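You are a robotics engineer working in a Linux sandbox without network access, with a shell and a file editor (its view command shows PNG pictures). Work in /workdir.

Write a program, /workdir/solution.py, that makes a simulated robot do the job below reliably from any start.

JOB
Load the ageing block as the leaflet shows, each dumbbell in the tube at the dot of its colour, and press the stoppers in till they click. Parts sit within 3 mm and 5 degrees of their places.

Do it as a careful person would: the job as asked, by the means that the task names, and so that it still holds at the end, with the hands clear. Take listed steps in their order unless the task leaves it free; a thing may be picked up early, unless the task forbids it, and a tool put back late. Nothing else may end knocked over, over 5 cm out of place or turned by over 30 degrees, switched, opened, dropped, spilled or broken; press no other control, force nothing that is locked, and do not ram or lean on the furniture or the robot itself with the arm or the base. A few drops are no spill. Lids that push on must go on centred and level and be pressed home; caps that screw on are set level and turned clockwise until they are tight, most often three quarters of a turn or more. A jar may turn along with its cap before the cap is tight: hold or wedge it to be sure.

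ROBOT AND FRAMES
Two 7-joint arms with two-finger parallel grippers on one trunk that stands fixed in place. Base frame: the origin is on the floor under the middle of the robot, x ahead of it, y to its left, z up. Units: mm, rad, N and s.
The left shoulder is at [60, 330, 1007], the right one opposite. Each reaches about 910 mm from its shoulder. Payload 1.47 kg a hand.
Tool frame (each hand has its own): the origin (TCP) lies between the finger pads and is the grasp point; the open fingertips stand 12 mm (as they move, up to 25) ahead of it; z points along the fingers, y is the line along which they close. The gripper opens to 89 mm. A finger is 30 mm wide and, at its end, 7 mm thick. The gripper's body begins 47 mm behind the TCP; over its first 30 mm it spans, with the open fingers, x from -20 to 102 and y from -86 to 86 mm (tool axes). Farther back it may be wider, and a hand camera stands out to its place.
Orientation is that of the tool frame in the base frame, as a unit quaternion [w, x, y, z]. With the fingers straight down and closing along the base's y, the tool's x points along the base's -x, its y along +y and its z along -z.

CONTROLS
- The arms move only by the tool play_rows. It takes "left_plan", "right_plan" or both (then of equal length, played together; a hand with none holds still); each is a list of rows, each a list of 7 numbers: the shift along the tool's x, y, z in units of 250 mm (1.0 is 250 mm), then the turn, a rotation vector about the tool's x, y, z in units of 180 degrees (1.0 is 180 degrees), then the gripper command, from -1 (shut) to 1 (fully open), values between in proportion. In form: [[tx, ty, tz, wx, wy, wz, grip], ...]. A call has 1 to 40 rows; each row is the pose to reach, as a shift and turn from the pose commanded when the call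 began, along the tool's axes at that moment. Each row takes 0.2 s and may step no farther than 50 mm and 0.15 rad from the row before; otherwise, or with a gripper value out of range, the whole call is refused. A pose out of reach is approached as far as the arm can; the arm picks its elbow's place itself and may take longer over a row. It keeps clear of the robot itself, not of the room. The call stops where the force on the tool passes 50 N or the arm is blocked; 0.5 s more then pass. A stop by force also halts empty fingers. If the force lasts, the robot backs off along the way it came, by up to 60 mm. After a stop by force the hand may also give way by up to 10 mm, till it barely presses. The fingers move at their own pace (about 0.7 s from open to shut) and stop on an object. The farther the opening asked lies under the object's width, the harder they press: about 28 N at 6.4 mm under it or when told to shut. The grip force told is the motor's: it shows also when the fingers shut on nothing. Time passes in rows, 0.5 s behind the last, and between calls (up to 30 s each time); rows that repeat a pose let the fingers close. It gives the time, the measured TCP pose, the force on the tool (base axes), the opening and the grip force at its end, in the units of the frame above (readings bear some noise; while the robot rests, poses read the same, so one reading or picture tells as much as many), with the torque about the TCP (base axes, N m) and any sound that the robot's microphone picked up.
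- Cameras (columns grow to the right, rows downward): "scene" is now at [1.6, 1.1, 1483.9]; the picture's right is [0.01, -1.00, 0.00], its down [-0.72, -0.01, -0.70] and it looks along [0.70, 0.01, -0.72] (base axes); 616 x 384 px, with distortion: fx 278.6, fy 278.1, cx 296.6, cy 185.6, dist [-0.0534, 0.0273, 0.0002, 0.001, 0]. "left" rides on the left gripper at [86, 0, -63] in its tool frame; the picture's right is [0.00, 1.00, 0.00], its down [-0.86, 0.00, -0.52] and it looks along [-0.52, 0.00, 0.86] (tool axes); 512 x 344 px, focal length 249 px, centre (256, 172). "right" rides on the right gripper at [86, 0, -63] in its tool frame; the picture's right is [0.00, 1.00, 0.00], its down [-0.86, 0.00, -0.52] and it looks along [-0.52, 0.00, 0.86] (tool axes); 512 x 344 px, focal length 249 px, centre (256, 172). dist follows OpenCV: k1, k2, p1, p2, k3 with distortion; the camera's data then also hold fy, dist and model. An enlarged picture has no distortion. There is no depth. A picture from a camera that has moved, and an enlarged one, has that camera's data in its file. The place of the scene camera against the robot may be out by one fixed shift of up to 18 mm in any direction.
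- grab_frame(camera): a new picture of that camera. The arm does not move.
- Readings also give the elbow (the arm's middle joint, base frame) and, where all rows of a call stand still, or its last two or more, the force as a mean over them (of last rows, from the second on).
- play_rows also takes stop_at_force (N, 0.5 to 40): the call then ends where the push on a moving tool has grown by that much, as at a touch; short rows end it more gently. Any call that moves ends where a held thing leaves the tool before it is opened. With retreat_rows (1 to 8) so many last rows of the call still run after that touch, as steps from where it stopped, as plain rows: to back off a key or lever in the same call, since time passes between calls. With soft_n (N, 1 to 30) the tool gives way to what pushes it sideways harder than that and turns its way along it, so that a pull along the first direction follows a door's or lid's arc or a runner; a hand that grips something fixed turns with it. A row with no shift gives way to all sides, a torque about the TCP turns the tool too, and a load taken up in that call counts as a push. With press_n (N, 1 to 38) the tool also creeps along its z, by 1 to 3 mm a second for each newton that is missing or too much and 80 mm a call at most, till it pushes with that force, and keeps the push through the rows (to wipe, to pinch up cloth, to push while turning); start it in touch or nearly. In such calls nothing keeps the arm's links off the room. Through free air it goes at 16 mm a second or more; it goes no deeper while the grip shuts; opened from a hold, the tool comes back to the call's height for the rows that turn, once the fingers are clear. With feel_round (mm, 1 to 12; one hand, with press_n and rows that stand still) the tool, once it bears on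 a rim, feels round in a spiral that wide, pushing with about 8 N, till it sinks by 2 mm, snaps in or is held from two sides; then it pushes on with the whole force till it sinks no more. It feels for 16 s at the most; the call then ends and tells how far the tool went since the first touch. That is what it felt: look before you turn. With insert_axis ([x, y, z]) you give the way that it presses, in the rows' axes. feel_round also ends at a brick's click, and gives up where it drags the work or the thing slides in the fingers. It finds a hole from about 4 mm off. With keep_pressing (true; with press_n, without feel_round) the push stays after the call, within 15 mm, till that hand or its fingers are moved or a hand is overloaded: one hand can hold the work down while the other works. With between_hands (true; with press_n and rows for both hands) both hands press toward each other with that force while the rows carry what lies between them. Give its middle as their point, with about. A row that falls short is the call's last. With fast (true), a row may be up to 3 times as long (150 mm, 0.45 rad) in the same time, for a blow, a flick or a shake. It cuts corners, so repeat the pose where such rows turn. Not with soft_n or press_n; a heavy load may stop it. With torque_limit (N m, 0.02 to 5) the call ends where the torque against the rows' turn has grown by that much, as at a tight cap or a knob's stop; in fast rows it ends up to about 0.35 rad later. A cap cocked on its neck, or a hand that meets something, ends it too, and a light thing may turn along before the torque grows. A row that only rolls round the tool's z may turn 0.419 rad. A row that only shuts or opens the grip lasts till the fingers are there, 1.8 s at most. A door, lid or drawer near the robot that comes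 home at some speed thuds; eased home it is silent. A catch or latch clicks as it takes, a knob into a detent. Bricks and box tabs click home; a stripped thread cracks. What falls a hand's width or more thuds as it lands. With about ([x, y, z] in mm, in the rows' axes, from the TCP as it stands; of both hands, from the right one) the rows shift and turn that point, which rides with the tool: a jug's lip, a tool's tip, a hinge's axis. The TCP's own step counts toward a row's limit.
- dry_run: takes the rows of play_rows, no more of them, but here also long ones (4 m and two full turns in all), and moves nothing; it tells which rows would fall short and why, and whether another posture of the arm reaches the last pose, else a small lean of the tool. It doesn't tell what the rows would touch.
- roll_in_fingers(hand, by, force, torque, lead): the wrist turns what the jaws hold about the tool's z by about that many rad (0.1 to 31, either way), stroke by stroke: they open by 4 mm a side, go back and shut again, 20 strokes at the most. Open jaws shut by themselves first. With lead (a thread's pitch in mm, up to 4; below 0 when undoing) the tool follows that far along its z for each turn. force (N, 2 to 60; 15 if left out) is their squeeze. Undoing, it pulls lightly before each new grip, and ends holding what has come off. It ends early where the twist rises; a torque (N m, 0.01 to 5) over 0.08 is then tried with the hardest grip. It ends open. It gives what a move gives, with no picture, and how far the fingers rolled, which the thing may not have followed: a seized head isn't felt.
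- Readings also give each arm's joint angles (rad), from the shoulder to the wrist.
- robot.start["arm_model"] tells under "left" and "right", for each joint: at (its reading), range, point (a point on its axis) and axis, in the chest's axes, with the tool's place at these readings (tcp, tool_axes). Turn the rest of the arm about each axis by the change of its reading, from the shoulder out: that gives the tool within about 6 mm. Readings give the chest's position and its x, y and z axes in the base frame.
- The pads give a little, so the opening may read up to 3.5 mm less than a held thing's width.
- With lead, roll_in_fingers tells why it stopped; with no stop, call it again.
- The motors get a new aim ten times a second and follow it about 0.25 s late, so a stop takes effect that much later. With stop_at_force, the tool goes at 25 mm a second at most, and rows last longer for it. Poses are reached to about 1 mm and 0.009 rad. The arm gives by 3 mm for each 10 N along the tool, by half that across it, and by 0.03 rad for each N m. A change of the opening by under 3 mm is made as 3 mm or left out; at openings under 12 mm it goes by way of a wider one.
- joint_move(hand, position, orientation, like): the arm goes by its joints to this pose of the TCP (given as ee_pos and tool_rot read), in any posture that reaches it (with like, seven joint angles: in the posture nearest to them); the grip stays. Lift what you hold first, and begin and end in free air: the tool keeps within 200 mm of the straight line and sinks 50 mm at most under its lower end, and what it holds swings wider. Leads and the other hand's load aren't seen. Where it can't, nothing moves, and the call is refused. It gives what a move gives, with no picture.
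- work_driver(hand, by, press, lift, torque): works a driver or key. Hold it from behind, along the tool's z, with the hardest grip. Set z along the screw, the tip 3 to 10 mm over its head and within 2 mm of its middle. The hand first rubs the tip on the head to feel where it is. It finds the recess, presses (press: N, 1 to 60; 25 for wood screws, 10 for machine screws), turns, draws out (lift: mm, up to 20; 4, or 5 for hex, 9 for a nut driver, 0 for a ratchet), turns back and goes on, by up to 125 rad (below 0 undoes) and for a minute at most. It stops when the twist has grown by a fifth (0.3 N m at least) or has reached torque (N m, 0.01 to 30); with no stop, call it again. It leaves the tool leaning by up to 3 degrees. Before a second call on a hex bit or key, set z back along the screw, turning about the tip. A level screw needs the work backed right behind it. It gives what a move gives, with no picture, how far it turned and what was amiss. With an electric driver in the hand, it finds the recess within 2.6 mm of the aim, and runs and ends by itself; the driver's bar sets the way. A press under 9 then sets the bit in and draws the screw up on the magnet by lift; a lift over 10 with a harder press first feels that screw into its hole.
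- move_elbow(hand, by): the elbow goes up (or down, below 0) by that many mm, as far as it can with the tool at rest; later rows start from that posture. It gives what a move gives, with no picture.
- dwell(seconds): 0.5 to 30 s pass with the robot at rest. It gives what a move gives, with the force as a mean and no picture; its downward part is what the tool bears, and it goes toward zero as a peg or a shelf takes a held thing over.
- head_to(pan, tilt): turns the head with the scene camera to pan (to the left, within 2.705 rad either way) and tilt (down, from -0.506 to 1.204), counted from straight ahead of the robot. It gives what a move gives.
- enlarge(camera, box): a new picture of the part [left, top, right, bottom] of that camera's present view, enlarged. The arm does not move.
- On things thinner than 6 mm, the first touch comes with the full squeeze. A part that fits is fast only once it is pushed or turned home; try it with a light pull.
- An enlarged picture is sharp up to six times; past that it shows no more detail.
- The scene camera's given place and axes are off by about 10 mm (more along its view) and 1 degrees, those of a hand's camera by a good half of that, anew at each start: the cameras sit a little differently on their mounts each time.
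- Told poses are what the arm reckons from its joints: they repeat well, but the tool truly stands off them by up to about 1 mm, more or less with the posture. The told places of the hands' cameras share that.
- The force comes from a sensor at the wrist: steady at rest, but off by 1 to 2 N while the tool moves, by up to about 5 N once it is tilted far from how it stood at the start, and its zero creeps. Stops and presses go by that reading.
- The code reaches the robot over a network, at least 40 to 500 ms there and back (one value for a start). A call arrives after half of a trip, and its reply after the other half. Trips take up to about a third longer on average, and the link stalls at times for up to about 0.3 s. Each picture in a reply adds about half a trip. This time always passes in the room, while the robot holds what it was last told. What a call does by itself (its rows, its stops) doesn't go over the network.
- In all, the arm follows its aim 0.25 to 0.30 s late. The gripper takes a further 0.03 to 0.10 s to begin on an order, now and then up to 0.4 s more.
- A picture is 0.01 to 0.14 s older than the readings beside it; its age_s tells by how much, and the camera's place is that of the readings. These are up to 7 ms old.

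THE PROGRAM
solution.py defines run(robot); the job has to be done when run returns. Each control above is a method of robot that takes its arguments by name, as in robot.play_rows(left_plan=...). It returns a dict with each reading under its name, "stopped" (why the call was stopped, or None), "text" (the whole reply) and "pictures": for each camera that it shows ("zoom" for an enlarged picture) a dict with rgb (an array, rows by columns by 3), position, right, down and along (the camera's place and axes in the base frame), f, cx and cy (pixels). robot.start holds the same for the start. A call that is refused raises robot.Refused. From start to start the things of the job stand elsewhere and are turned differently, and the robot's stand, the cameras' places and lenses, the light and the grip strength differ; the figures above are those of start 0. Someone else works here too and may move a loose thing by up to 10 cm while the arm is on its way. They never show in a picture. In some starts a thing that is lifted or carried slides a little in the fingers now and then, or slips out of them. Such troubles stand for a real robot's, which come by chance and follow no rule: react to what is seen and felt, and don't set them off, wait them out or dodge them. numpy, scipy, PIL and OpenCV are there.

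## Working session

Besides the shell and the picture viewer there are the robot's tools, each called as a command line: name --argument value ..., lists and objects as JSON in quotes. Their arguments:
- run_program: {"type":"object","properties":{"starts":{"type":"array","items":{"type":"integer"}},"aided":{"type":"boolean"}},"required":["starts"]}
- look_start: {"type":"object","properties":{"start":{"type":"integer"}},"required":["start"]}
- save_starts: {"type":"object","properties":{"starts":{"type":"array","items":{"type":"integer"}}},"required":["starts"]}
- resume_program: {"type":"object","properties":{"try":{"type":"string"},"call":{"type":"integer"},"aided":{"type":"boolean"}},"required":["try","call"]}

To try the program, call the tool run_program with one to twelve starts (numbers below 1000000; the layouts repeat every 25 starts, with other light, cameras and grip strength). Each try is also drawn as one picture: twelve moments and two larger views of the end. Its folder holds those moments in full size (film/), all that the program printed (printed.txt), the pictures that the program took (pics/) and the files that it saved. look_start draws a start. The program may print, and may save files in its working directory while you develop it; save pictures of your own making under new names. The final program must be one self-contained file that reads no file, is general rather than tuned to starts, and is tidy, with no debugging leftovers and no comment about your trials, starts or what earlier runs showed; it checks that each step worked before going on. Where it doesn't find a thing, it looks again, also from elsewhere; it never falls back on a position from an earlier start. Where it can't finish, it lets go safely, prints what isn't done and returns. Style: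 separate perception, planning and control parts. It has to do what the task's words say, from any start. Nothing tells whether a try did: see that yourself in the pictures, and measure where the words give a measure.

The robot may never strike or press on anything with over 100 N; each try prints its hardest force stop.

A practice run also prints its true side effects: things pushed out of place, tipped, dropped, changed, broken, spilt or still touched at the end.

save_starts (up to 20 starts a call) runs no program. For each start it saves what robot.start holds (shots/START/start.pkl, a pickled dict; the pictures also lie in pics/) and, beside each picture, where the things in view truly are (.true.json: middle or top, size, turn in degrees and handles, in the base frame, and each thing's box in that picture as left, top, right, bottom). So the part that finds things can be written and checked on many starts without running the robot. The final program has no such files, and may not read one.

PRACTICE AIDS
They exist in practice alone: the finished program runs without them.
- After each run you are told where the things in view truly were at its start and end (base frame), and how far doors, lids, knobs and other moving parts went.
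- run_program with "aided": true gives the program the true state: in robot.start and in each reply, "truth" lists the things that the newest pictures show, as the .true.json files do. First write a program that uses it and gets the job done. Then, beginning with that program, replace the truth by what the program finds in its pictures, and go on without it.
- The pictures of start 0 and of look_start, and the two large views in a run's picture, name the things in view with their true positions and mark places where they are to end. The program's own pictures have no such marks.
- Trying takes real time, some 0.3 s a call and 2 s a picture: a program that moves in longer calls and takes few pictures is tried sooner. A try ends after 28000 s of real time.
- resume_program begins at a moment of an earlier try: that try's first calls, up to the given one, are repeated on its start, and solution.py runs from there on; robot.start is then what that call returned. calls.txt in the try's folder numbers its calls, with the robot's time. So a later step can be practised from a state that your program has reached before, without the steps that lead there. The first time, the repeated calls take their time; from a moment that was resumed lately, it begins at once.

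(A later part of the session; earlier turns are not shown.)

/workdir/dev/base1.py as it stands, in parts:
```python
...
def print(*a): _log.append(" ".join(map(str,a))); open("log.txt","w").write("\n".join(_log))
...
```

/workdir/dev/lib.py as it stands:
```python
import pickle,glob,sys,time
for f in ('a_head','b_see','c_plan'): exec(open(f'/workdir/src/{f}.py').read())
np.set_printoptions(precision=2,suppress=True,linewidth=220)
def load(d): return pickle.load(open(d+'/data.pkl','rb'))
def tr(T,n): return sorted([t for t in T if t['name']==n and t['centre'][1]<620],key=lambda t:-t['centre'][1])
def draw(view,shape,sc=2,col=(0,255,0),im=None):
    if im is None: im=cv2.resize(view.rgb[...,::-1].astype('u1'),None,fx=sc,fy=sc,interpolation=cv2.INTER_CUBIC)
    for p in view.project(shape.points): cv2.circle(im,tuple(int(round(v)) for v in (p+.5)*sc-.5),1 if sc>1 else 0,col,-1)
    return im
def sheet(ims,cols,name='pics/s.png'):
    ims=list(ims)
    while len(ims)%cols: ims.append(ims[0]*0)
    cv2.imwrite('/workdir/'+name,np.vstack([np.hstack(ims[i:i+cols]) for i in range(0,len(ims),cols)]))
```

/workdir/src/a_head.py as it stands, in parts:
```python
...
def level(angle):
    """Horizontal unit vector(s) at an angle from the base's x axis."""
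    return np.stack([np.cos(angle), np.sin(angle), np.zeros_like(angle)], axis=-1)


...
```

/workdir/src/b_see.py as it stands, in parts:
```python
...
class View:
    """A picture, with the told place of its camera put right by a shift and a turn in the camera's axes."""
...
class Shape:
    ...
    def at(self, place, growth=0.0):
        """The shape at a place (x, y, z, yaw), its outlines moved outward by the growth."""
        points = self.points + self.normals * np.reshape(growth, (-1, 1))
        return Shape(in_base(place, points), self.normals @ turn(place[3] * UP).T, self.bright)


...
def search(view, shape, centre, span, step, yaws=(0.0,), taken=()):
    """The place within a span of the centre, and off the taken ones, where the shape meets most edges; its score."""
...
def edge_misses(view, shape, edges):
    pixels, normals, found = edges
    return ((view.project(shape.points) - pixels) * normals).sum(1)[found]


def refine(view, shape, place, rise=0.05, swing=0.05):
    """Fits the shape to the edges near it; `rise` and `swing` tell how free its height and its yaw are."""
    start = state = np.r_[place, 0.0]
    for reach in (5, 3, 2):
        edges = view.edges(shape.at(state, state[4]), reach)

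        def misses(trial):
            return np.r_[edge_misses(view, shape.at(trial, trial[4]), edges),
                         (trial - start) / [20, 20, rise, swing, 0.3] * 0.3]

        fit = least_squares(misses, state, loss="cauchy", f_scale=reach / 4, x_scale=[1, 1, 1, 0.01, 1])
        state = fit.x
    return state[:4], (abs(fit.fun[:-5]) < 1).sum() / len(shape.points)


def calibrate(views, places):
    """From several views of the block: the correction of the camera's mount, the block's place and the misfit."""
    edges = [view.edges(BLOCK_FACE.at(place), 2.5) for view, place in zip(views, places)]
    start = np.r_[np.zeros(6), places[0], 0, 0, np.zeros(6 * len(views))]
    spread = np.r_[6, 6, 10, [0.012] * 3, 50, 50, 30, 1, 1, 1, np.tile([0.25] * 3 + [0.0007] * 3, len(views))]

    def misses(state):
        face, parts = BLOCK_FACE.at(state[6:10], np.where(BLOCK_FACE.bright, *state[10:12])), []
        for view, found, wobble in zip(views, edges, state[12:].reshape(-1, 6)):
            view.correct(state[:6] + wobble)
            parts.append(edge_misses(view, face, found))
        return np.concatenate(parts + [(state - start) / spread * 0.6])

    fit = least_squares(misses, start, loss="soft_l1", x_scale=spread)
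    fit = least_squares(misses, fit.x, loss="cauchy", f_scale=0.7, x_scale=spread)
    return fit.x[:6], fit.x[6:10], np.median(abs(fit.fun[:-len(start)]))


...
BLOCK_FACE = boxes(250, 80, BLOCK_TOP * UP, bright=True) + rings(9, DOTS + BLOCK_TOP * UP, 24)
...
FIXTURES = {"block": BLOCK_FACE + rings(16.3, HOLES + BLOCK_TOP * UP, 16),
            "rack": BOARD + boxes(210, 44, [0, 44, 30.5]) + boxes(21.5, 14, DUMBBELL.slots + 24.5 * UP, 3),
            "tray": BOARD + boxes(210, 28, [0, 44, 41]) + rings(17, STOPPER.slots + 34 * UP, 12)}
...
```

```bash
cd /workdir && cut -c1-150 runs/019_start34/log.txt | sed -n 1,175p
```

```text
  53.9 cal left 9 [-0.3   2.37 -1.73] [ 5.86 -1.62  5.23] [642.92 139.5  829.45   4.71] 0.07
  98.4 cal right 9 [-2.86 -0.43  2.63] [ 0.69 -0.45 -0.95] [642.92 138.   830.72   4.71] 0.10
 102.4 scan tray [ 632.15 -130.16  828.97    4.5 ] 1.02 0.89
 105.7 scan tray [ 632.35 -130.14  828.96    4.5 ] 1.08 0.88
 116.5 scan rack [635.9  427.95 828.25   5.04] 0.83 0.91
 119.6 scan rack [636.   428.49 828.24   5.04] 0.85 0.91
 130.1 colours [2, 0, 3, 1] [254.98 203.57 221.61] [134.59 200.   252.2 ] [252.52 229.28 103.55] [114.76 181.89 144.38] [147.37 209.13 253.22] [119.08
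 136.5 tube 3 left t22 h-20>-20 c0 w30 z1078
 144.8   track rack [-0.46 -0.14  0.08  0.  ] 0.95 0.85
 146.8   locate tube [-0.13  0.22 -0.02] 0.64 0.61
 169.5   track block [ 0.32  1.71 -0.   -0.  ] 0.91 0.84
 169.5   held carry [ 0.12 -0.3   2.01] 1 w 29.6
 181.2   insert 0 4 -0.6 [ 0.2  0.1 -0.6]
 184.4   locate tube [ 0.29 -0.67 -0.03] 0.67 0.56
 184.4   placed [ 1.05  0.33 -0.08] 0 yaw 18
 192.8 tube 0 left t31 h20>0 c1 w30 z1080
 199.8   track rack [ 0.16 -0.27  0.   -0.  ] 0.96 0.83
 201.7   locate tube [-0.4   0.36 -0.  ] 0.66 0.56
 225.9   track block [-0.92 -1.05  0.82 -0.01] 0.69 0.73
 225.9   held carry [ 0.7  -0.7   2.99] 0 w 30.1
 237.5   insert 0 4 -0.2 [ 0.9 -0.3 -1.1]
 240.7   locate tube [ 1.02  1.21 -0.01] 0.87 0.60
 240.7   placed [ 1.71  2.43 -0.91] 0 yaw -0
 248.8 tube 1 left t31 h20>0 c1 w30 z1081
 254.4   track rack [0.17 0.12 0.03 0.  ] 1.09 0.92
 256.5   locate tube [-0.25 -0.18 -0.01] 0.66 0.50
 279.1   track block [ 1.1   1.89 -0.9   0.01] 0.72 0.72
 279.1   held carry [ 1.5  -1.3   1.19] 0 w 30.1
 288.0    STOPPED stopped in row 16 (left hand): the force on the tool changed by as much as was asked; the commanded pose now lies on the row's line,
 288.0   insert 0 4 37.8 [ 0.7 -0.3 -0.5]
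 292.0   insert 0 8 0.4 [ 1.  -0.3 -0.9]
 296.1   locate tube [ 0.33 -0.45 -0.03] 0.89 0.65
 296.1   placed [ 1.36  0.48 -0.  ] 0 yaw -1
 304.2 tube 2 left t22 h15>40 c1 w30 z1080
 308.8   track rack [ 0.31 -0.26  0.    0.  ] 1.09 0.91
 310.8   locate tube [-1.28 -0.01 -0.02] 0.60 0.65
 333.5   track block [ 0.03 -0.4   0.01 -0.  ] 0.65 0.72
 333.5   held carry [ 0.79 -0.16  0.41] 1 w 30.1
 343.4    STOPPED stopped in row 16 (left hand): the force on the tool changed by as much as was asked; the commanded pose now lies on the row's line,
 343.4   insert 0 4 37.7 [-0.7 -1.2 -0.7]
 347.4   insert 0 8 0.7 [-1.  -3.   0.2]
 350.7   locate tube [-1.2  -0.6  -0.06] 0.74 0.58
 350.7   placed [ 0.04 -0.11 -0.01] 0 yaw 45
 361.9 dumbbell 1 left t31 h19>-0 c0 w12.3 z1033
 365.4   track rack [-0.54  0.5  -0.02 -0.  ] 1.11 0.97
 369.1   locate dumbbell [-0.46 -0.38  0.01] 1.28 0.90
 386.3   track block [-0.45 -0.97 -0.78 -0.  ] 0.88 0.82
 386.3   held carry [1.3  0.7  1.52] 0 w 12.5
 397.6   insert 0 4 1.1 [ 0.9 -0.3 -0.1]
 409.9   locate dumbbell [12.3  -0.18 -0.  ] 0.66 0.76
 409.9   placed [ 6.28 -0.15  0.77] 7 yaw 0
 418.7 dumbbell 3 left t31 h19>-0 c0 w12.3 z1032
 423.4   track rack [ 0.19 -0.22 -0.01 -0.  ] 1.10 0.91
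 427.1   locate dumbbell [-0.73 -0.21  0.01] 1.26 0.90
 446.7   track block [ 0.11  0.61  0.01 -0.  ] 0.82 0.83
 446.7   held carry [1.   0.1  2.72] 0 w 12.5
 458.1   insert 0 4 0.1 [1.2 0.  0. ]
 465.9   locate dumbbell [ 9.21 -0.47  0.  ] 0.95 0.90
 465.9   placed [5.9  0.25 0.76] 7 yaw 0
 473.7 dumbbell 0 left t31 h19>-0 c0 w12.3 z1032
 477.6   track rack [-0.11 -0.08  0.05 -0.  ] 1.16 0.97
 480.7   locate dumbbell [-0.45 -0.45  0.01] 1.27 0.90
 501.1   track block [-0.13 -0.29  0.58 -0.  ] 0.82 0.80
 501.1   held carry [0.7  0.5  1.62] 1 w 12.5
 512.6   insert 0 4 -0.9 [ 1.1 -0.1  0. ]
 524.7   locate dumbbell [-8.45  0.41  0.  ] 0.98 0.94
 524.7   placed [-3.33  1.55  0.18] 7 yaw 0
 532.8 dumbbell 2 left t31 h19>-0 c0 w12.3 z1033
 537.0   track rack [ 0.17 -0.24 -0.    0.  ] 1.19 0.96
 540.9   locate dumbbell [-0.41  0.16  0.  ] 1.22 0.90
 559.9   track block [ 0.2   0.69 -0.01  0.  ] 0.87 0.80
 559.9   held carry [ 0.2  -0.2   1.32] 1 w 12.5
 571.4   insert 0 4 -0.9 [ 1.2  0.1 -0.3]
 583.7   locate dumbbell [ 8.14 -0.21  0.01] 0.99 0.88
 583.7   placed [5.12 0.86 0.19] 6 yaw 0
 591.0 stopper 3 left t31 h-45>-15 c0 w34 z987
 600.3   track tray [ 0.06  1.15 -2.12 -0.  ] 0.93 0.82
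 604.4   locate stopper [ 0.28 -0.38  1.75] 1.07 0.99
 625.5   track block [-0.2  -0.79 -0.07  0.  ] 0.84 0.70
 632.9   insert 0 4 0.5 [ 0.9  0.5 -0.2]
 649.1   press True [-0.96  0.57 20.67]
 652.6   locate stopper [-0.6   0.12 -2.21] 0.87 0.78
 652.6   placed [ -32.64 -279.36  -88.25] 0 yaw -12
 661.2 stopper 2 left t31 h-45>-40 c0 w34 z1001
 668.1   track tray [ 0.1  -0.17  0.03 -0.  ] 1.05 0.87
 671.9   locate stopper [-6.11 -3.65 -0.  ] 0.04 0.07
 681.3 !! SETBACK stopper 1 it isn't in its place
 681.3 stopper 2 left t31 h-45>-40 c0 w34 z1001
 689.4   track tray [-0.06  0.12  0.01 -0.  ] 0.99 0.83
 693.5   locate stopper [-5.05 -3.58  0.  ] 0.04 0.04
 703.4 !! SETBACK stopper 1 it isn't in its place
 703.4 stopper 2 left t31 h-45>-40 c0 w34 z1001
 710.6   track tray [ 0.84 -0.06  0.03  0.  ] 0.94 0.84
 713.8   locate stopper [-4.15 -4.31 -0.  ] 0.03 0.06
 724.8 !! SETBACK stopper 1 it isn't in its place
 724.8 stopper 2 left t31 h-45>-40 c0 w34 z1001
 732.5   track tray [-0.8   0.19  0.01  0.  ] 0.96 0.85
 737.1   locate stopper [-6.75 -4.8   0.  ] 0.04 0.12
 746.5 !! SETBACK stopper 1 it isn't in its place
 746.5 stopper 0 right t31 h30>35 c0 w34 z1001
 753.7   track tray [-0.04 -1.82  1.39  0.  ] 0.93 0.82
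 757.7   locate stopper [0.1  0.37 2.71] 1.01 0.99
 774.4   track block [ 0.04 -1.62  0.89  0.  ] 0.62 0.61
 774.4   held carry [ 0.38  0.8  -0.35] 1 w 32.0
 781.8   insert 0 4 0.8 [0.1 0.4 0.6]
 799.5   press True [-0.34 -0.44 19.08]
 803.0   locate stopper [ 0.17 -0.41 -0.04] 0.77 0.74
 803.0   placed [ 0.99  2.26 -1.13] 0 yaw -7
 815.0 stopper 2 left t31 h-45>-40 c0 w34 z1002
 822.3   track tray [ 0.15  1.63 -1.27 -0.  ] 0.96 0.80
 826.4   locate stopper [-6.41 -5.87  0.  ] 0.03 0.06
 836.6 !! SETBACK stopper 3 it isn't in its place
 836.6 stopper 2 left t31 h-45>-40 c0 w34 z1002
 843.9   track tray [-0.35 -0.19 -0.01 -0.  ] 0.96 0.82
 848.3   locate stopper [-6.07 -3.13  0.  ] 0.04 0.05
 857.9 !! SETBACK stopper 3 it isn't in its place
 857.9 stopper 2 left t31 h-45>-40 c0 w34 z1002
 866.1   track tray [ 0.17  0.07  0.   -0.  ] 0.96 0.80
 870.3   locate stopper [-4.94 -5.04 -0.  ] 0.04 0.09
 880.5 !! SETBACK stopper 3 it isn't in its place
 880.5 stopper 2 left t31 h-45>-40 c0 w34 z1002
 887.1   track tray [ 0.2  -0.18  0.01  0.  ] 0.97 0.82
 891.0   locate stopper [-5.09 -4.16 -0.  ] 0.04 0.09
 901.4 !! SETBACK stopper 3 it isn't in its place
 901.4 vent pipe 0 left t31 h-25>-15 c0 w7 z1047
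 908.9   track tray [-0.24  0.32  0.57  0.  ] 1.00 0.84
 911.6   locate vent pipe [-0.4   0.36 -0.01] 0.95 0.81
 931.9   track block [ 0.02  1.79 -0.9   0.  ] 0.90 0.80
 931.9   held carry [ 1.48 -0.22  2.38] 1 w 6.7
 941.2   insert 0 4 0.1 [ 1.5  0.6 -0.6]
 944.1   locate vent pipe [ 0.3   0.44 -0.02] 1.04 0.81
 944.1   placed [ 0.3   1.47 -0.73] 0 yaw 0
 951.3 vent pipe 1 left t40 h-30>-15 c0 w7 z1083
 957.7   track tray [ 0.23 -0.58  0.02  0.  ] 0.97 0.79
 959.8   locate vent pipe [-0.21  0.97 -0.  ] 1.10 0.93
 981.5   track block [ 0.21  0.07  0.01 -0.  ] 0.72 0.71
 981.5   held carry [0.7  1.95 2.04] 0 w 6.7
 990.9   insert 0 4 -0.1 [ 1.8  0.7 -0.3]
 993.8   locate vent pipe [ 1.   -2.48 -0.  ] 0.35 0.38
 993.8   placed [ 0.39 51.4  -0.75] 0 yaw 0
1002.9 vent pipe 2 left t40 h-35>-20 c0 w7 z1083
1009.4   track tray [ 0.35  0.2   0.57 -0.  ] 0.98 0.80
1011.6   locate vent pipe [-0.54  0.32  0.  ] 1.12 0.96
1030.6   track block [ 0.11 -0.24 -0.02  0.  ] 0.76 0.72
1030.6   held carry [1.11 0.7  1.04] 0 w 6.7
1039.9   insert 0 4 0.4 [ 1.7  0.5 -0.6]
1042.7   locate vent pipe [-0.13 -0.36 -0.02] 1.25 0.83
1042.7   placed [ 0.64  0.64 -0.72] 0 yaw -1
1050.6 vent pipe 3 right t31 h55>40 c1 w7 z1083
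1055.2   track tray [ 0.09 -0.95  1.33  0.  ] 0.97 0.82
1057.3   locate vent pipe [-0.81 -0.1  -0.01] 0.99 0.81
1079.4   track block [ 0.07 -1.34  2.98  0.  ] 0.80 0.80
1079.4   held carry [1.47 1.05 1.98] 0 w 6.7
1088.7   insert 0 4 1.1 [0.6 0.1 0.3]
1091.7   locate vent pipe [ 3.26  3.79 -0.01] 0.31 0.21
1091.7   placed [  1.72   1.95 -39.71] 1 yaw -49
1101.0 thermometer 0 right t31 h25>65 c1 w36 z1087
1106.0   track tray [-0.66  0.35  0.01  0.  ] 0.99 0.84
1108.6   locate thermometer [-0.19 -2.27 -0.  ] 1.17 1.00
1132.2   track block [-0.15  0.05  0.   -0.  ] 1.06 0.89
1132.2   held carry [-0.22  2.99 -1.2 ] 3 w 36.0
1140.5    STOPPED stopped in row 8 (right hand): the force on the tool changed by as much as was asked; the commanded pose now lies on the row's line,
1140.5   insert 0 4 39.1 [ 0.6 -0.1  0.7]
1144.6   insert 0 8 -0.0 [ 3.2 -0.5  0.7]
1147.2   locate thermometer [-1.62  1.82 -0.  ] 1.05 1.00
1147.2   placed [ 0.22  3.22 -3.21] 1 yaw 30
```

```bash
cd /workdir && cat >> dev/lib.py <<'E'
def snaps(d):
    S=pickle.load(open(d+'/snaps.pkl','rb'))
    for s in S: s['pic']['rgb']=cv2.imdecode(s['pic']['rgb'],1)
    return S
def view(s): return View(s['pic'],s['corr'])
def img(s,sc=1):
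    im=cv2.resize(np.ascontiguousarray(s['pic']['rgb'][...,::-1]),None,fx=sc,fy=sc,interpolation=cv2.INTER_AREA if sc<1 else cv2.INTER_CUBIC)
    cv2.putText(im,'%.0f %s'%(s['clock'],s['tag'][-32:]),(4,16),0,.5,(0,255,255),1);return im
E
cat > dev/sn.py <<'E'
exec(open('dev/lib.py').read())
S=snaps(sys.argv[1]);sel=[s for s in S if eval(sys.argv[4],{'t':s['clock'],'g':s['tag']})]
sheet([img(s,float(sys.argv[3])) for s in sel[:24]],int(sys.argv[2]))
E
python3 dev/sn.py runs/019_start34 4 .85 "380<t<412 or 465<t<467 or 524<t<526 or 583<t<675 or 1130<t"; python3 - <<'E'
exec(open('/workdir/dev/lib.py').read())
for s in snaps('/workdir/runs/019_start34'):
    if 590<s['clock']<700: print(s['clock'],s['tag'],[t['centre'] for t in s['truth'] if t['name']=='stopper'])
E
```

```text
600.3 /load:stop/pick/track [[619.0, -42.0, 851.0], [608.0, -95.0, 851.0], [597.0, -148.0, 851.0]]
604.4 /load:stop/pick/locate [[619.0, -42.0, 851.0], [608.0, -95.0, 851.0], [597.0, -148.0, 851.0], [586.0, -201.0, 851.0]]
625.5 /load:stop/carry/track [[619.0, -42.0, 851.0], [608.0, -95.0, 851.0]]
652.6 /load:stop/inspect/locate [[619.0, -42.0, 851.0], [608.0, -95.0, 851.0]]
668.1 /load:stop/pick/track [[619.0, -42.0, 851.0], [608.0, -95.0, 851.0], [597.0, -148.0, 851.0]]
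671.9 /load:stop/pick/locate [[619.0, -42.0, 851.0], [608.0, -95.0, 851.0], [578.0, -194.0, 851.0], [652.0, 238.0, 939.0]]
689.4 /load:stop/pick/track [[619.0, -42.0, 851.0], [608.0, -95.0, 851.0], [578.0, -194.0, 851.0], [652.0, 238.0, 939.0]]
693.5 /load:stop/pick/locate [[619.0, -42.0, 851.0], [608.0, -95.0, 851.0], [578.0, -194.0, 851.0], [652.0, 238.0, 939.0]]
```

View /workdir/pics/s.png

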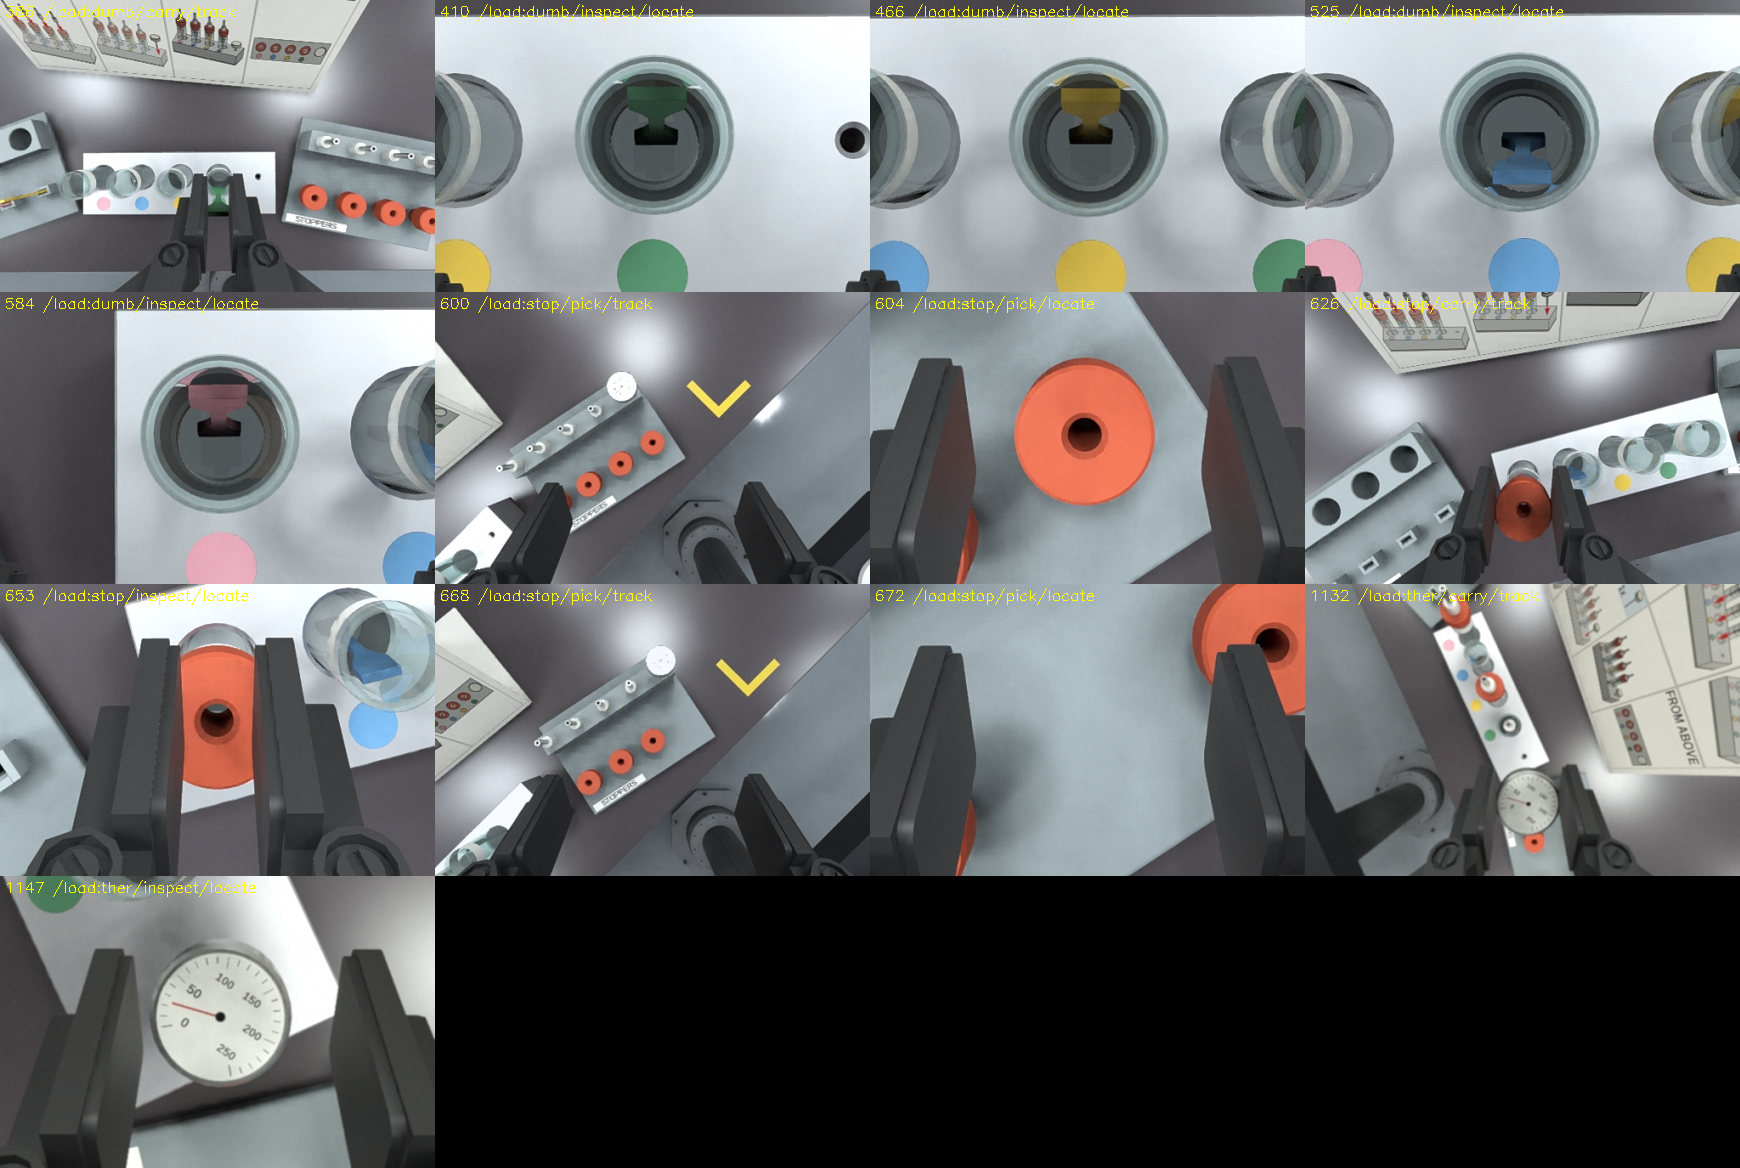

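```bash
cd /workdir && cat dev/drop.py; for d in runs/015_start9 runs/016_start9; do echo $d; cut -c1-150 $d/log.txt | tail -32; done; grep -h -A3 " dumbbell" runs/019_start30/log.txt | grep -v track | cut -c1-100 | grep "placed\|left\|right"; grep -h "held carry" runs/019_start30/log.txt | sed -n 5,8p
```

```text
class DA(Arm):
    def note(s,reply):
        Arm.note(s,reply);DA.truth=reply['truth']
def near(name,X): return min([t for t in DA.truth if t['name']==name],key=lambda t:np.linalg.norm(np.array(t['centre'])-X))
def gp(top,h,tilt,w,depth,u=0.):
    o=grip_offset(w,depth,tilt) if tilt>.1 else (0.,finger_length(w)-depth)
    return Pose(np.array(top,float)+(o[0]-u)*level(h)+o[1]*UP,tool_axes(h,tilt))
def run(robot):
    a=DA(robot,'left');b=DA(robot,'right');r=np.radians
    a.unfold(Pose(np.array([430,380,1170.]),tool_axes(0.,r(31))));b.unfold(Pose(np.array([430,-380,1170.]),tool_axes(0.,r(31))))
    B=near('ageing block',0);H=np.array([*B['centre'][:2],0])+turn(r(B['yaw'])*UP)@HOLES[0]
    t=near('small dumbbell',[600,300,875]);h=r(t['yaw']+90);P=gp([*t['centre'][:2],913],h,r(31),12.3,12)
    a.grip=26;a.move(P.shifted(100*UP),P.shifted(10*UP));a.settle(P);a.set_grip(5);a.move(P.shifted(30*UP),step=10);a.move(P.shifted(110*UP))
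    P=gp([*H[:2],913.5],r(35),r(31),12.3,12);a.move(P.shifted(110*UP),P.shifted(10*UP));a.settle(P);a.set_grip(26);a.move(a.pose.shifted(30*UP))
    C=np.array([*H[:2],875])
    def heading(t,mode):
        return wrapped(r(t['yaw']+(90 if mode=='edge' else 0))-(r(35) if mode=='edge' else r(-55)),np.pi)+(r(35) if mode=='edge' else r(-55))
    def erect():
        for _ in range(5):
            t=near('small dumbbell',C)
            if t['tilt']<2: return True
            if t['tilt']>40: return False
            d=np.array(t['centre'])-C;m='face' if abs(d@level(r(t['yaw'])))<abs(d@level(r(t['yaw']+90))) else 'edge'
            P=gp([*H[:2],913],heading(t,m),r(20),3,22);a.grip=80
            a.move(P.shifted(50*UP),P)
            for w in (40,0): a.set_grip(w)
            a.move(P.shifted(4*UP));t=near('small dumbbell',C)
            a.move(a.pose.shifted(np.array([*(H[:2]-t['centre'][:2]),0])));a.move(a.pose.shifted(-8*UP),step=2,stop_at_force=2);a.move(a.pose.shifted(.5*UP));a.set_grip(26);a.move(a.pose.shifted(40*UP))
    res={}
    for key in TRIALS:
        mode,tilt,depth,u,stage,lean=key
        if not erect(): log('lost');break
        t=near('small dumbbell',C);w=12.3 if mode=='edge' else 3.;h=heading(t,mode)
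        P=gp([*t['centre'][:2],913],h,r(tilt),w,depth,u);a.grip=26
        if np.linalg.norm(turn_vector(P.axes.T@a.pose.axes))>.05: a.move(a.pose.at_height(975),P.at_height(975))
        a.move(P);a.settle(P);a.set_grip(max(w-7,0));P0=a.pose
        h2=r(35) if mode=='edge' else r(-55)
        R=turn((h2-h)*UP);top=np.array([*t['centre'][:2],913.])
        thin=level(h2) if mode=='edge' else level(h2+np.pi/2)
        R=turn(r(lean)*np.cross(UP,thin))@R
        Q=Pose(np.array([*H[:2],913+23.5+depth])+R@(P0.position-top),R@P0.axes)
        a.move(Q.shifted(20*UP),step=10);a.rest_force();pic=robot.enlarge(camera='left',box=[256-60,200,256+60,281])['pictures']['zoom'];hp=a.pose
        a.move(Q,step=10);a.rest_force();t0=near('small dumbbell',C);e=turn_vector(a.pose.axes@Q.axes.T)@np.cross(UP,thin)
        if stage==1: a.set_grip(w-.6)
        a.set_grip(w+(9 if stage!=2 else 2));a.rest_force();t=near('small dumbbell',C);d=np.array(t['centre'])-t0['centre']
        out='.' if t['tilt']<2 else '+' if d@thin>0 else '-'
        log(key,'e%.1f'%np.degrees(e),'t0',t0['tilt'],'d %.1f %.1f'%(d@thin,d@np.cross(UP,thin)),'tilt',t['tilt'],'dyaw',t['yaw']-t0['yaw'],out)
        SN.append(dict(tag=out,key=key,pic=pic,hp=(hp.position,hp.axes),rp=(a.pose.position,a.pose.axes),t0=t0,t=t));pickle.dump(SN,open('data.pkl','wb'))
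        res[key[:5]]=res.get(key[:5],'')+out
    for k,v in res.items(): _say(k,v)
SN=[]
TRIALS=[('edge',31,8,0,0,0)]*45
runs/015_start9
('edge', 31, 8, 0, 0, 0.5) e-0.2 t0 0 d 13.0 -0.6 tilt 21 dyaw 0.0 +
('edge', 31, 8, 0, 0, 1) e0.2 t0 1 d -1.1 -1.6 tilt 1 dyaw 0.0 .
('edge', 31, 8, 0, 0, 1) e-0.1 t0 1 d 12.2 -0.0 tilt 21 dyaw 2.0 +
('edge', 31, 8, 0, 0, 1.5) e-0.2 t0 2 d -0.6 -0.8 tilt 0 dyaw 0.0 .
('edge', 0, 8, 0, 0, -1.5) e-0.2 t0 2 d -1.1 -1.6 tilt 1 dyaw 1.0 .
('edge', 0, 8, 0, 0, -1) e-0.4 t0 3 d -12.8 -0.8 tilt 24 dyaw -6.0 -
('edge', 0, 8, 0, 0, -1) e0.3 t0 1 d -11.4 -0.6 tilt 19 dyaw 0.0 -
('edge', 0, 8, 0, 0, -0.5) e0.3 t0 1 d 0.8 -0.6 tilt 0 dyaw 0.0 .
('edge', 0, 8, 0, 0, -0.5) e-0.1 t0 1 d 0.0 0.0 tilt 0 dyaw 0.0 .
('edge', 0, 8, 0, 0, 0) e0.0 t0 0 d -0.6 -0.8 tilt 1 dyaw 0.0 .
('edge', 0, 8, 0, 0, 0) e0.0 t0 1 d 0.6 0.8 tilt 0 dyaw 0.0 .
('edge', 0, 8, 0, 0, 0) e0.0 t0 0 d -12.2 0.0 tilt 19 dyaw -1.0 -
('edge', 0, 8, 0, 0, 0) e0.0 t0 1 d 0.0 0.0 tilt 0 dyaw 0.0 .
('edge', 0, 8, 0, 0, 0.5) e0.1 t0 1 d 13.6 0.2 tilt 21 dyaw 0.0 +
('edge', 0, 8, 0, 0, 0.5) e0.6 t0 1 d 12.2 -0.0 tilt 21 dyaw 0.0 +
('edge', 0, 8, 0, 0, 1) e0.0 t0 1 d 13.6 0.2 tilt 22 dyaw 0.0 +
('edge', 0, 8, 0, 0, 1) e-0.1 t0 1 d 12.2 -0.0 tilt 23 dyaw -6.0 +
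('edge', 0, 8, 0, 0, 1.5) e-0.5 t0 0 d 0.0 0.0 tilt 0 dyaw 0.0 .
('edge', 31, 8, 0, 1, -1.5) e-0.2 t0 2 d -12.8 -0.8 tilt 21 dyaw 4.0 -
('edge', 31, 8, 0, 1, -1) e-0.1 t0 1 d 0.8 -0.6 tilt 0 dyaw -1.0 .
('edge', 31, 8, 0, 1, -1) e-0.2 t0 1 d 0.0 0.0 tilt 0 dyaw 0.0 .
('edge', 31, 8, 0, 1, -0.5) e0.0 t0 1 d -12.8 -0.8 tilt 20 dyaw -1.0 -
('edge', 31, 8, 0, 1, -0.5) e-0.1 t0 1 d 12.2 -0.0 tilt 19 dyaw -3.0 +
('edge', 31, 8, 0, 1, 0) e0.5 t0 1 d 0.0 0.0 tilt 0 dyaw 0.0 .
('edge', 31, 8, 0, 1, 0) e0.0 t0 1 d 0.6 0.8 tilt 0 dyaw 0.0 .
('edge', 31, 8, 0, 1, 0) e0.0 t0 1 d 0.0 0.0 tilt 0 dyaw 0.0 .
('edge', 31, 8, 0, 1, 0) e0.0 t0 1 d 0.8 -0.6 tilt 0 dyaw 0.0 .
('edge', 31, 8, 0, 1, 0.5) e-0.1 t0 1 d -0.6 -0.8 tilt 0 dyaw 0.0 .
('edge', 31, 8, 0, 1, 0.5) e0.1 t0 1 d -12.2 0.0 tilt 18 dyaw 1.0 -
('edge', 31, 8, 0, 1, 1) e0.2 t0 1 d 0.8 -0.6 tilt 2 dyaw 0.0 +
('edge', 31, 8, 0, 1, 1) e-0.0 t0 1 d -0.8 -11.6 tilt 18 dyaw -5.0 -
lost
runs/016_start9
('edge', 31, 8, 0, 0, 0) e-0.0 t0 1 d 0.0 0.0 tilt 0 dyaw 0.0 .
('edge', 31, 8, 0, 0, 0) e0.0 t0 1 d -1.4 -0.2 tilt 2 dyaw 0.0 -
('edge', 31, 8, 0, 0, 0) e-0.1 t0 0 d -12.2 0.0 tilt 18 dyaw -1.0 -
('edge', 31, 8, 0, 0, 0) e0.0 t0 1 d 0.0 0.0 tilt 0 dyaw -3.0 .
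('edge', 31, 8, 0, 0, 0) e0.2 t0 1 d -11.9 2.2 tilt 19 dyaw -5.0 -
('edge', 31, 8, 0, 0, 0) e0.1 t0 0 d 0.0 0.0 tilt 0 dyaw -1.0 .
('edge', 31, 8, 0, 0, 0) e-0.0 t0 1 d -0.8 0.6 tilt 0 dyaw -3.0 .
('edge', 31, 8, 0, 0, 0) e-0.1 t0 1 d -0.8 0.6 tilt 0 dyaw 0.0 .
('edge', 31, 8, 0, 0, 0) e-0.1 t0 0 d -12.2 0.0 tilt 17 dyaw 2.0 -
('edge', 31, 8, 0, 0, 0) e-0.1 t0 0 d 0.0 0.0 tilt 0 dyaw 3.0 .
('edge', 31, 8, 0, 0, 0) e-0.1 t0 1 d 0.0 0.0 tilt 0 dyaw -1.0 .
('edge', 31, 8, 0, 0, 0) e-0.1 t0 0 d 0.0 0.0 tilt 0 dyaw 0.0 .
('edge', 31, 8, 0, 0, 0) e0.0 t0 1 d 12.8 0.8 tilt 20 dyaw 0.0 +
('edge', 31, 8, 0, 0, 0) e0.0 t0 1 d -0.6 -0.8 tilt 0 dyaw 0.0 .
('edge', 31, 8, 0, 0, 0) e0.0 t0 0 d 0.0 0.0 tilt 0 dyaw 3.0 .
('edge', 31, 8, 0, 0, 0) e-0.0 t0 0 d -0.2 1.4 tilt 0 dyaw 3.0 .
('edge', 31, 8, 0, 0, 0) e0.0 t0 0 d -13.0 0.6 tilt 20 dyaw 4.0 -
('edge', 31, 8, 0, 0, 0) e-0.1 t0 0 d 0.0 0.0 tilt 0 dyaw 1.0 .
('edge', 31, 8, 0, 0, 0) e0.0 t0 0 d -12.2 0.0 tilt 19 dyaw 0.0 -
('edge', 31, 8, 0, 0, 0) e0.0 t0 0 d 0.6 0.8 tilt 0 dyaw 0.0 .
('edge', 31, 8, 0, 0, 0) e0.0 t0 0 d -0.0 -12.2 tilt 18 dyaw -1.0 -
('edge', 31, 8, 0, 0, 0) e-0.0 t0 1 d -0.2 -10.8 tilt 17 dyaw -1.0 -
('edge', 31, 8, 0, 0, 0) e-0.2 t0 0 d -13.0 0.6 tilt 19 dyaw 0.0 -
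('edge', 31, 8, 0, 0, 0) e0.0 t0 20 d 0.0 0.0 tilt 20 dyaw 0.0 -
('edge', 31, 8, 0, 0, 0) e-0.2 t0 0 d 0.0 0.0 tilt 0 dyaw 0.0 .
('edge', 31, 8, 0, 0, 0) e0.0 t0 1 d -0.0 -12.2 tilt 18 dyaw 0.0 -
('edge', 31, 8, 0, 0, 0) e0.1 t0 0 d 0.0 0.0 tilt 0 dyaw -2.0 .
('edge', 31, 8, 0, 0, 0) e-0.1 t0 0 d 0.6 0.8 tilt 0 dyaw 1.0 .
('edge', 31, 8, 0, 0, 0) e0.0 t0 1 d -13.0 0.6 tilt 20 dyaw -2.0 -
('edge', 31, 8, 0, 0, 0) e-0.1 t0 0 d 0.6 0.8 tilt 0 dyaw -3.0 .
('edge', 31, 8, 0, 0, 0) e0.1 t0 0 d 0.0 0.0 tilt 0 dyaw 0.0 .
('edge', 31, 8, 0, 0, 0) e0.0 t0 0 d -0.0 -12.2 tilt 18 dyaw -1.0 -
 312.8 dumbbell 1 left t31 h5>5 c0 w12.3 z1033
 360.7   placed [ 1.6  -0.98  0.9 ] 0 yaw -0
 368.3 dumbbell 3 left t31 h5>5 c0 w12.3 z1032
 413.2   placed [0.97 0.07 0.9 ] 0 yaw -0
 422.1 dumbbell 0 left t31 h5>5 c0 w12.3 z1032
 467.2   placed [ 0.54 -0.31  0.94] 0 yaw -4
 477.1 dumbbell 2 left t31 h5>5 c0 w12.3 z1032
 521.9   placed [4.95 0.58 0.94] 6 yaw 0
 528.6 stopper 0 left t31 h-40>-20 c0 w34 z986
 338.0   held carry [ 0.4  -1.1   0.72] 2 w 12.5
 392.4   held carry [ 0.8  -1.    2.32] 1 w 12.5
 446.1   held carry [ 1.2  -0.8   2.12] 1 w 12.5
 500.4   held carry [ 0.   -0.4   3.02] 1 w 12.5
```

```bash
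cd /workdir && python3 - <<'E'
p='/workdir/src/b_see.py';s=open(p).read()
a=s.index('def refine');b=s.index('def calibrate')
s=s[:a]+'''def refine(view, shape, place, free=(0, 1, 3)):
    """Fits the free ones of x, y, z and yaw to the edges near the shape; the place and the share that fits."""
    freedom = np.eye(4)[list(free)] * [1, 1, 1, 0.01]
    change = np.zeros(len(free) + 1)
    for reach in (5, 3, 2):
        edges = view.edges(shape.at(place + change[1:] @ freedom, change[0]), reach)

        def misses(trial):
            return np.r_[edge_misses(view, shape.at(place + trial[1:] @ freedom, trial[0]), edges),
                         trial[0] * 2, trial[1:] * 0.02]

        fit = least_squares(misses, change, loss="cauchy", f_scale=reach / 4)
        change = fit.x
    return place + change[1:] @ freedom, (abs(fit.fun[:-len(change)]) < 1).sum() / len(shape.points)


'''+s[b:]
open(p,'w').write(s)
E
cat > dev/t6.py <<'E'
exec(open('dev/lib.py').read())
for d in sys.argv[1:]:
    S=snaps(d);B=[t for t in S[0]['truth'] if t['name']=='ageing block'][0];z=[s for s in S if 'load' in s['tag']][0]['places']['block'][2]
    for s in S:
        v=view(s)
        if s['tag'].endswith('carry/track'):
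            P=np.r_[B['centre'][:2],z,np.radians(B['yaw'])];o=[]
            r,sc=search(v,FIXTURES['block'],P[:3],6,1.5,P[3]+np.radians([-2,0,2]))
            for sh in (FIXTURES['block'],BLOCK_FACE):
                p,g=refine(v,sh,r);o+=[(p-P)[:2],'%.1f'%np.degrees(p[3]-P[3]),'%.2f'%g]
            off=max(search(v,FIXTURES['block'],P[:3]+dd,6,1.5,P[3]+np.radians([-2,0,2]))[1] for dd in (50*level(P[3]),-50*level(P[3]),20*level(P[3]),20*level(P[3]+1.57)))
            print(s['tag'][6:10],s['side'][0],'%.2f/%.2f'%(sc,off),*o)
E
python3 dev/t6.py runs/019_start34 runs/019_start30; python3 dev/sn.py runs/019_start30 4 .85 "'dumb/insp' in g"
```

```text
tube l 0.87/0.56 [-0.76 -0.29] -0.3 0.84 [-0.79 -0.26] -0.3 0.85
tube l 0.69/0.45 [-1.81 -1.25] -0.7 0.74 [-1.85 -1.35] -0.7 0.72
tube l 0.73/0.54 [-0.56  0.58] -0.3 0.72 [-0.56  0.5 ] -0.3 0.69
tube l 0.63/0.40 [-0.54  0.19] -0.3 0.72 [-0.59  0.13] -0.3 0.70
dumb l 0.81/0.59 [-0.84 -1.07] -0.3 0.79 [-0.87 -0.94] -0.3 0.82
dumb l 0.78/0.49 [-0.72 -0.27] -0.4 0.82 [-0.79 -0.18] -0.4 0.80
dumb l 0.75/0.53 [-0.97 -0.43] -0.4 0.80 [-1.03 -0.47] -0.4 0.78
dumb l 0.80/0.68 [-0.77  0.33] -0.4 0.81 [-0.83  0.21] -0.4 0.80
stop l 0.79/0.62 [-0.93 -0.39] -0.4 0.69 [-0.95 -0.48] -0.4 0.72
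stop r 0.59/0.49 [-1.08 -2.2 ] -0.4 0.61 [-1.08 -2.06] -0.4 0.61
vent l 0.83/0.70 [-0.89 -0.31] -0.4 0.80 [-0.93 -0.36] -0.4 0.84
vent l 0.64/0.55 [-0.72 -0.27] -0.4 0.72 [-0.76 -0.34] -0.4 0.74
vent l 0.67/0.42 [-0.59 -0.62] -0.4 0.72 [-0.61 -0.57] -0.4 0.72
vent r 0.81/0.63 [-0.87 -1.62] -0.2 0.80 [-0.89 -1.7 ] -0.2 0.79
ther r 1.01/0.73 [-0.9  -1.18] -0.3 0.90 [-0.92 -0.85] -0.3 0.93
tube l 0.77/0.54 [0.32 0.29] 0.1 0.77 [0.27 0.45] 0.1 0.76
tube l 0.72/0.55 [-0.32  0.68] 0.0 0.73 [-0.33  0.78] 0.0 0.71
tube l 0.86/0.63 [-0.55  0.93] -0.0 0.82 [-0.58  0.93] -0.0 0.81
tube l 0.95/0.69 [-0.72  1.27] -0.0 0.88 [-0.74  1.26] -0.0 0.86
dumb l 0.84/0.66 [0.2  0.45] 0.0 0.81 [0.16 0.63] 0.0 0.81
dumb l 0.81/0.56 [0.22 1.05] 0.0 0.74 [0.16 1.25] 0.1 0.75
dumb l 0.84/0.57 [-0.04  1.18] -0.0 0.74 [-0.08  1.23] 0.0 0.78
dumb l 0.93/0.71 [-0.14  1.86] 0.0 0.79 [-0.15  1.92] 0.0 0.84
stop l 0.81/0.72 [-0.29  2.19] 0.1 0.68 [-0.3   2.17] 0.1 0.76
stop l 0.73/0.54 [-0.48  1.27] 0.0 0.70 [-0.47  1.26] 0.0 0.76
stop r 0.60/0.56 [-1.38  1.82] 0.3 0.58 [-1.41  2.09] 0.3 0.63
stop r 0.69/0.61 [-1.79  1.9 ] 0.4 0.67 [-1.83  2.03] 0.4 0.77
vent l 0.78/0.70 [-0.56  2.03] 0.0 0.73 [-0.57  1.99] 0.0 0.82
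vent r 0.59/0.39 [-1.68  2.26] 0.3 0.60 [-1.69  2.23] 0.3 0.65
vent r 0.68/0.52 [-1.5   1.67] 0.3 0.67 [-1.54  1.78] 0.3 0.71
vent r 0.71/0.58 [-1.32  1.03] 0.1 0.72 [-1.32  1.09] 0.1 0.81
ther r 0.79/0.63 [-1.87  2.07] 0.3 0.77 [-1.87  2.25] 0.4 0.82
```

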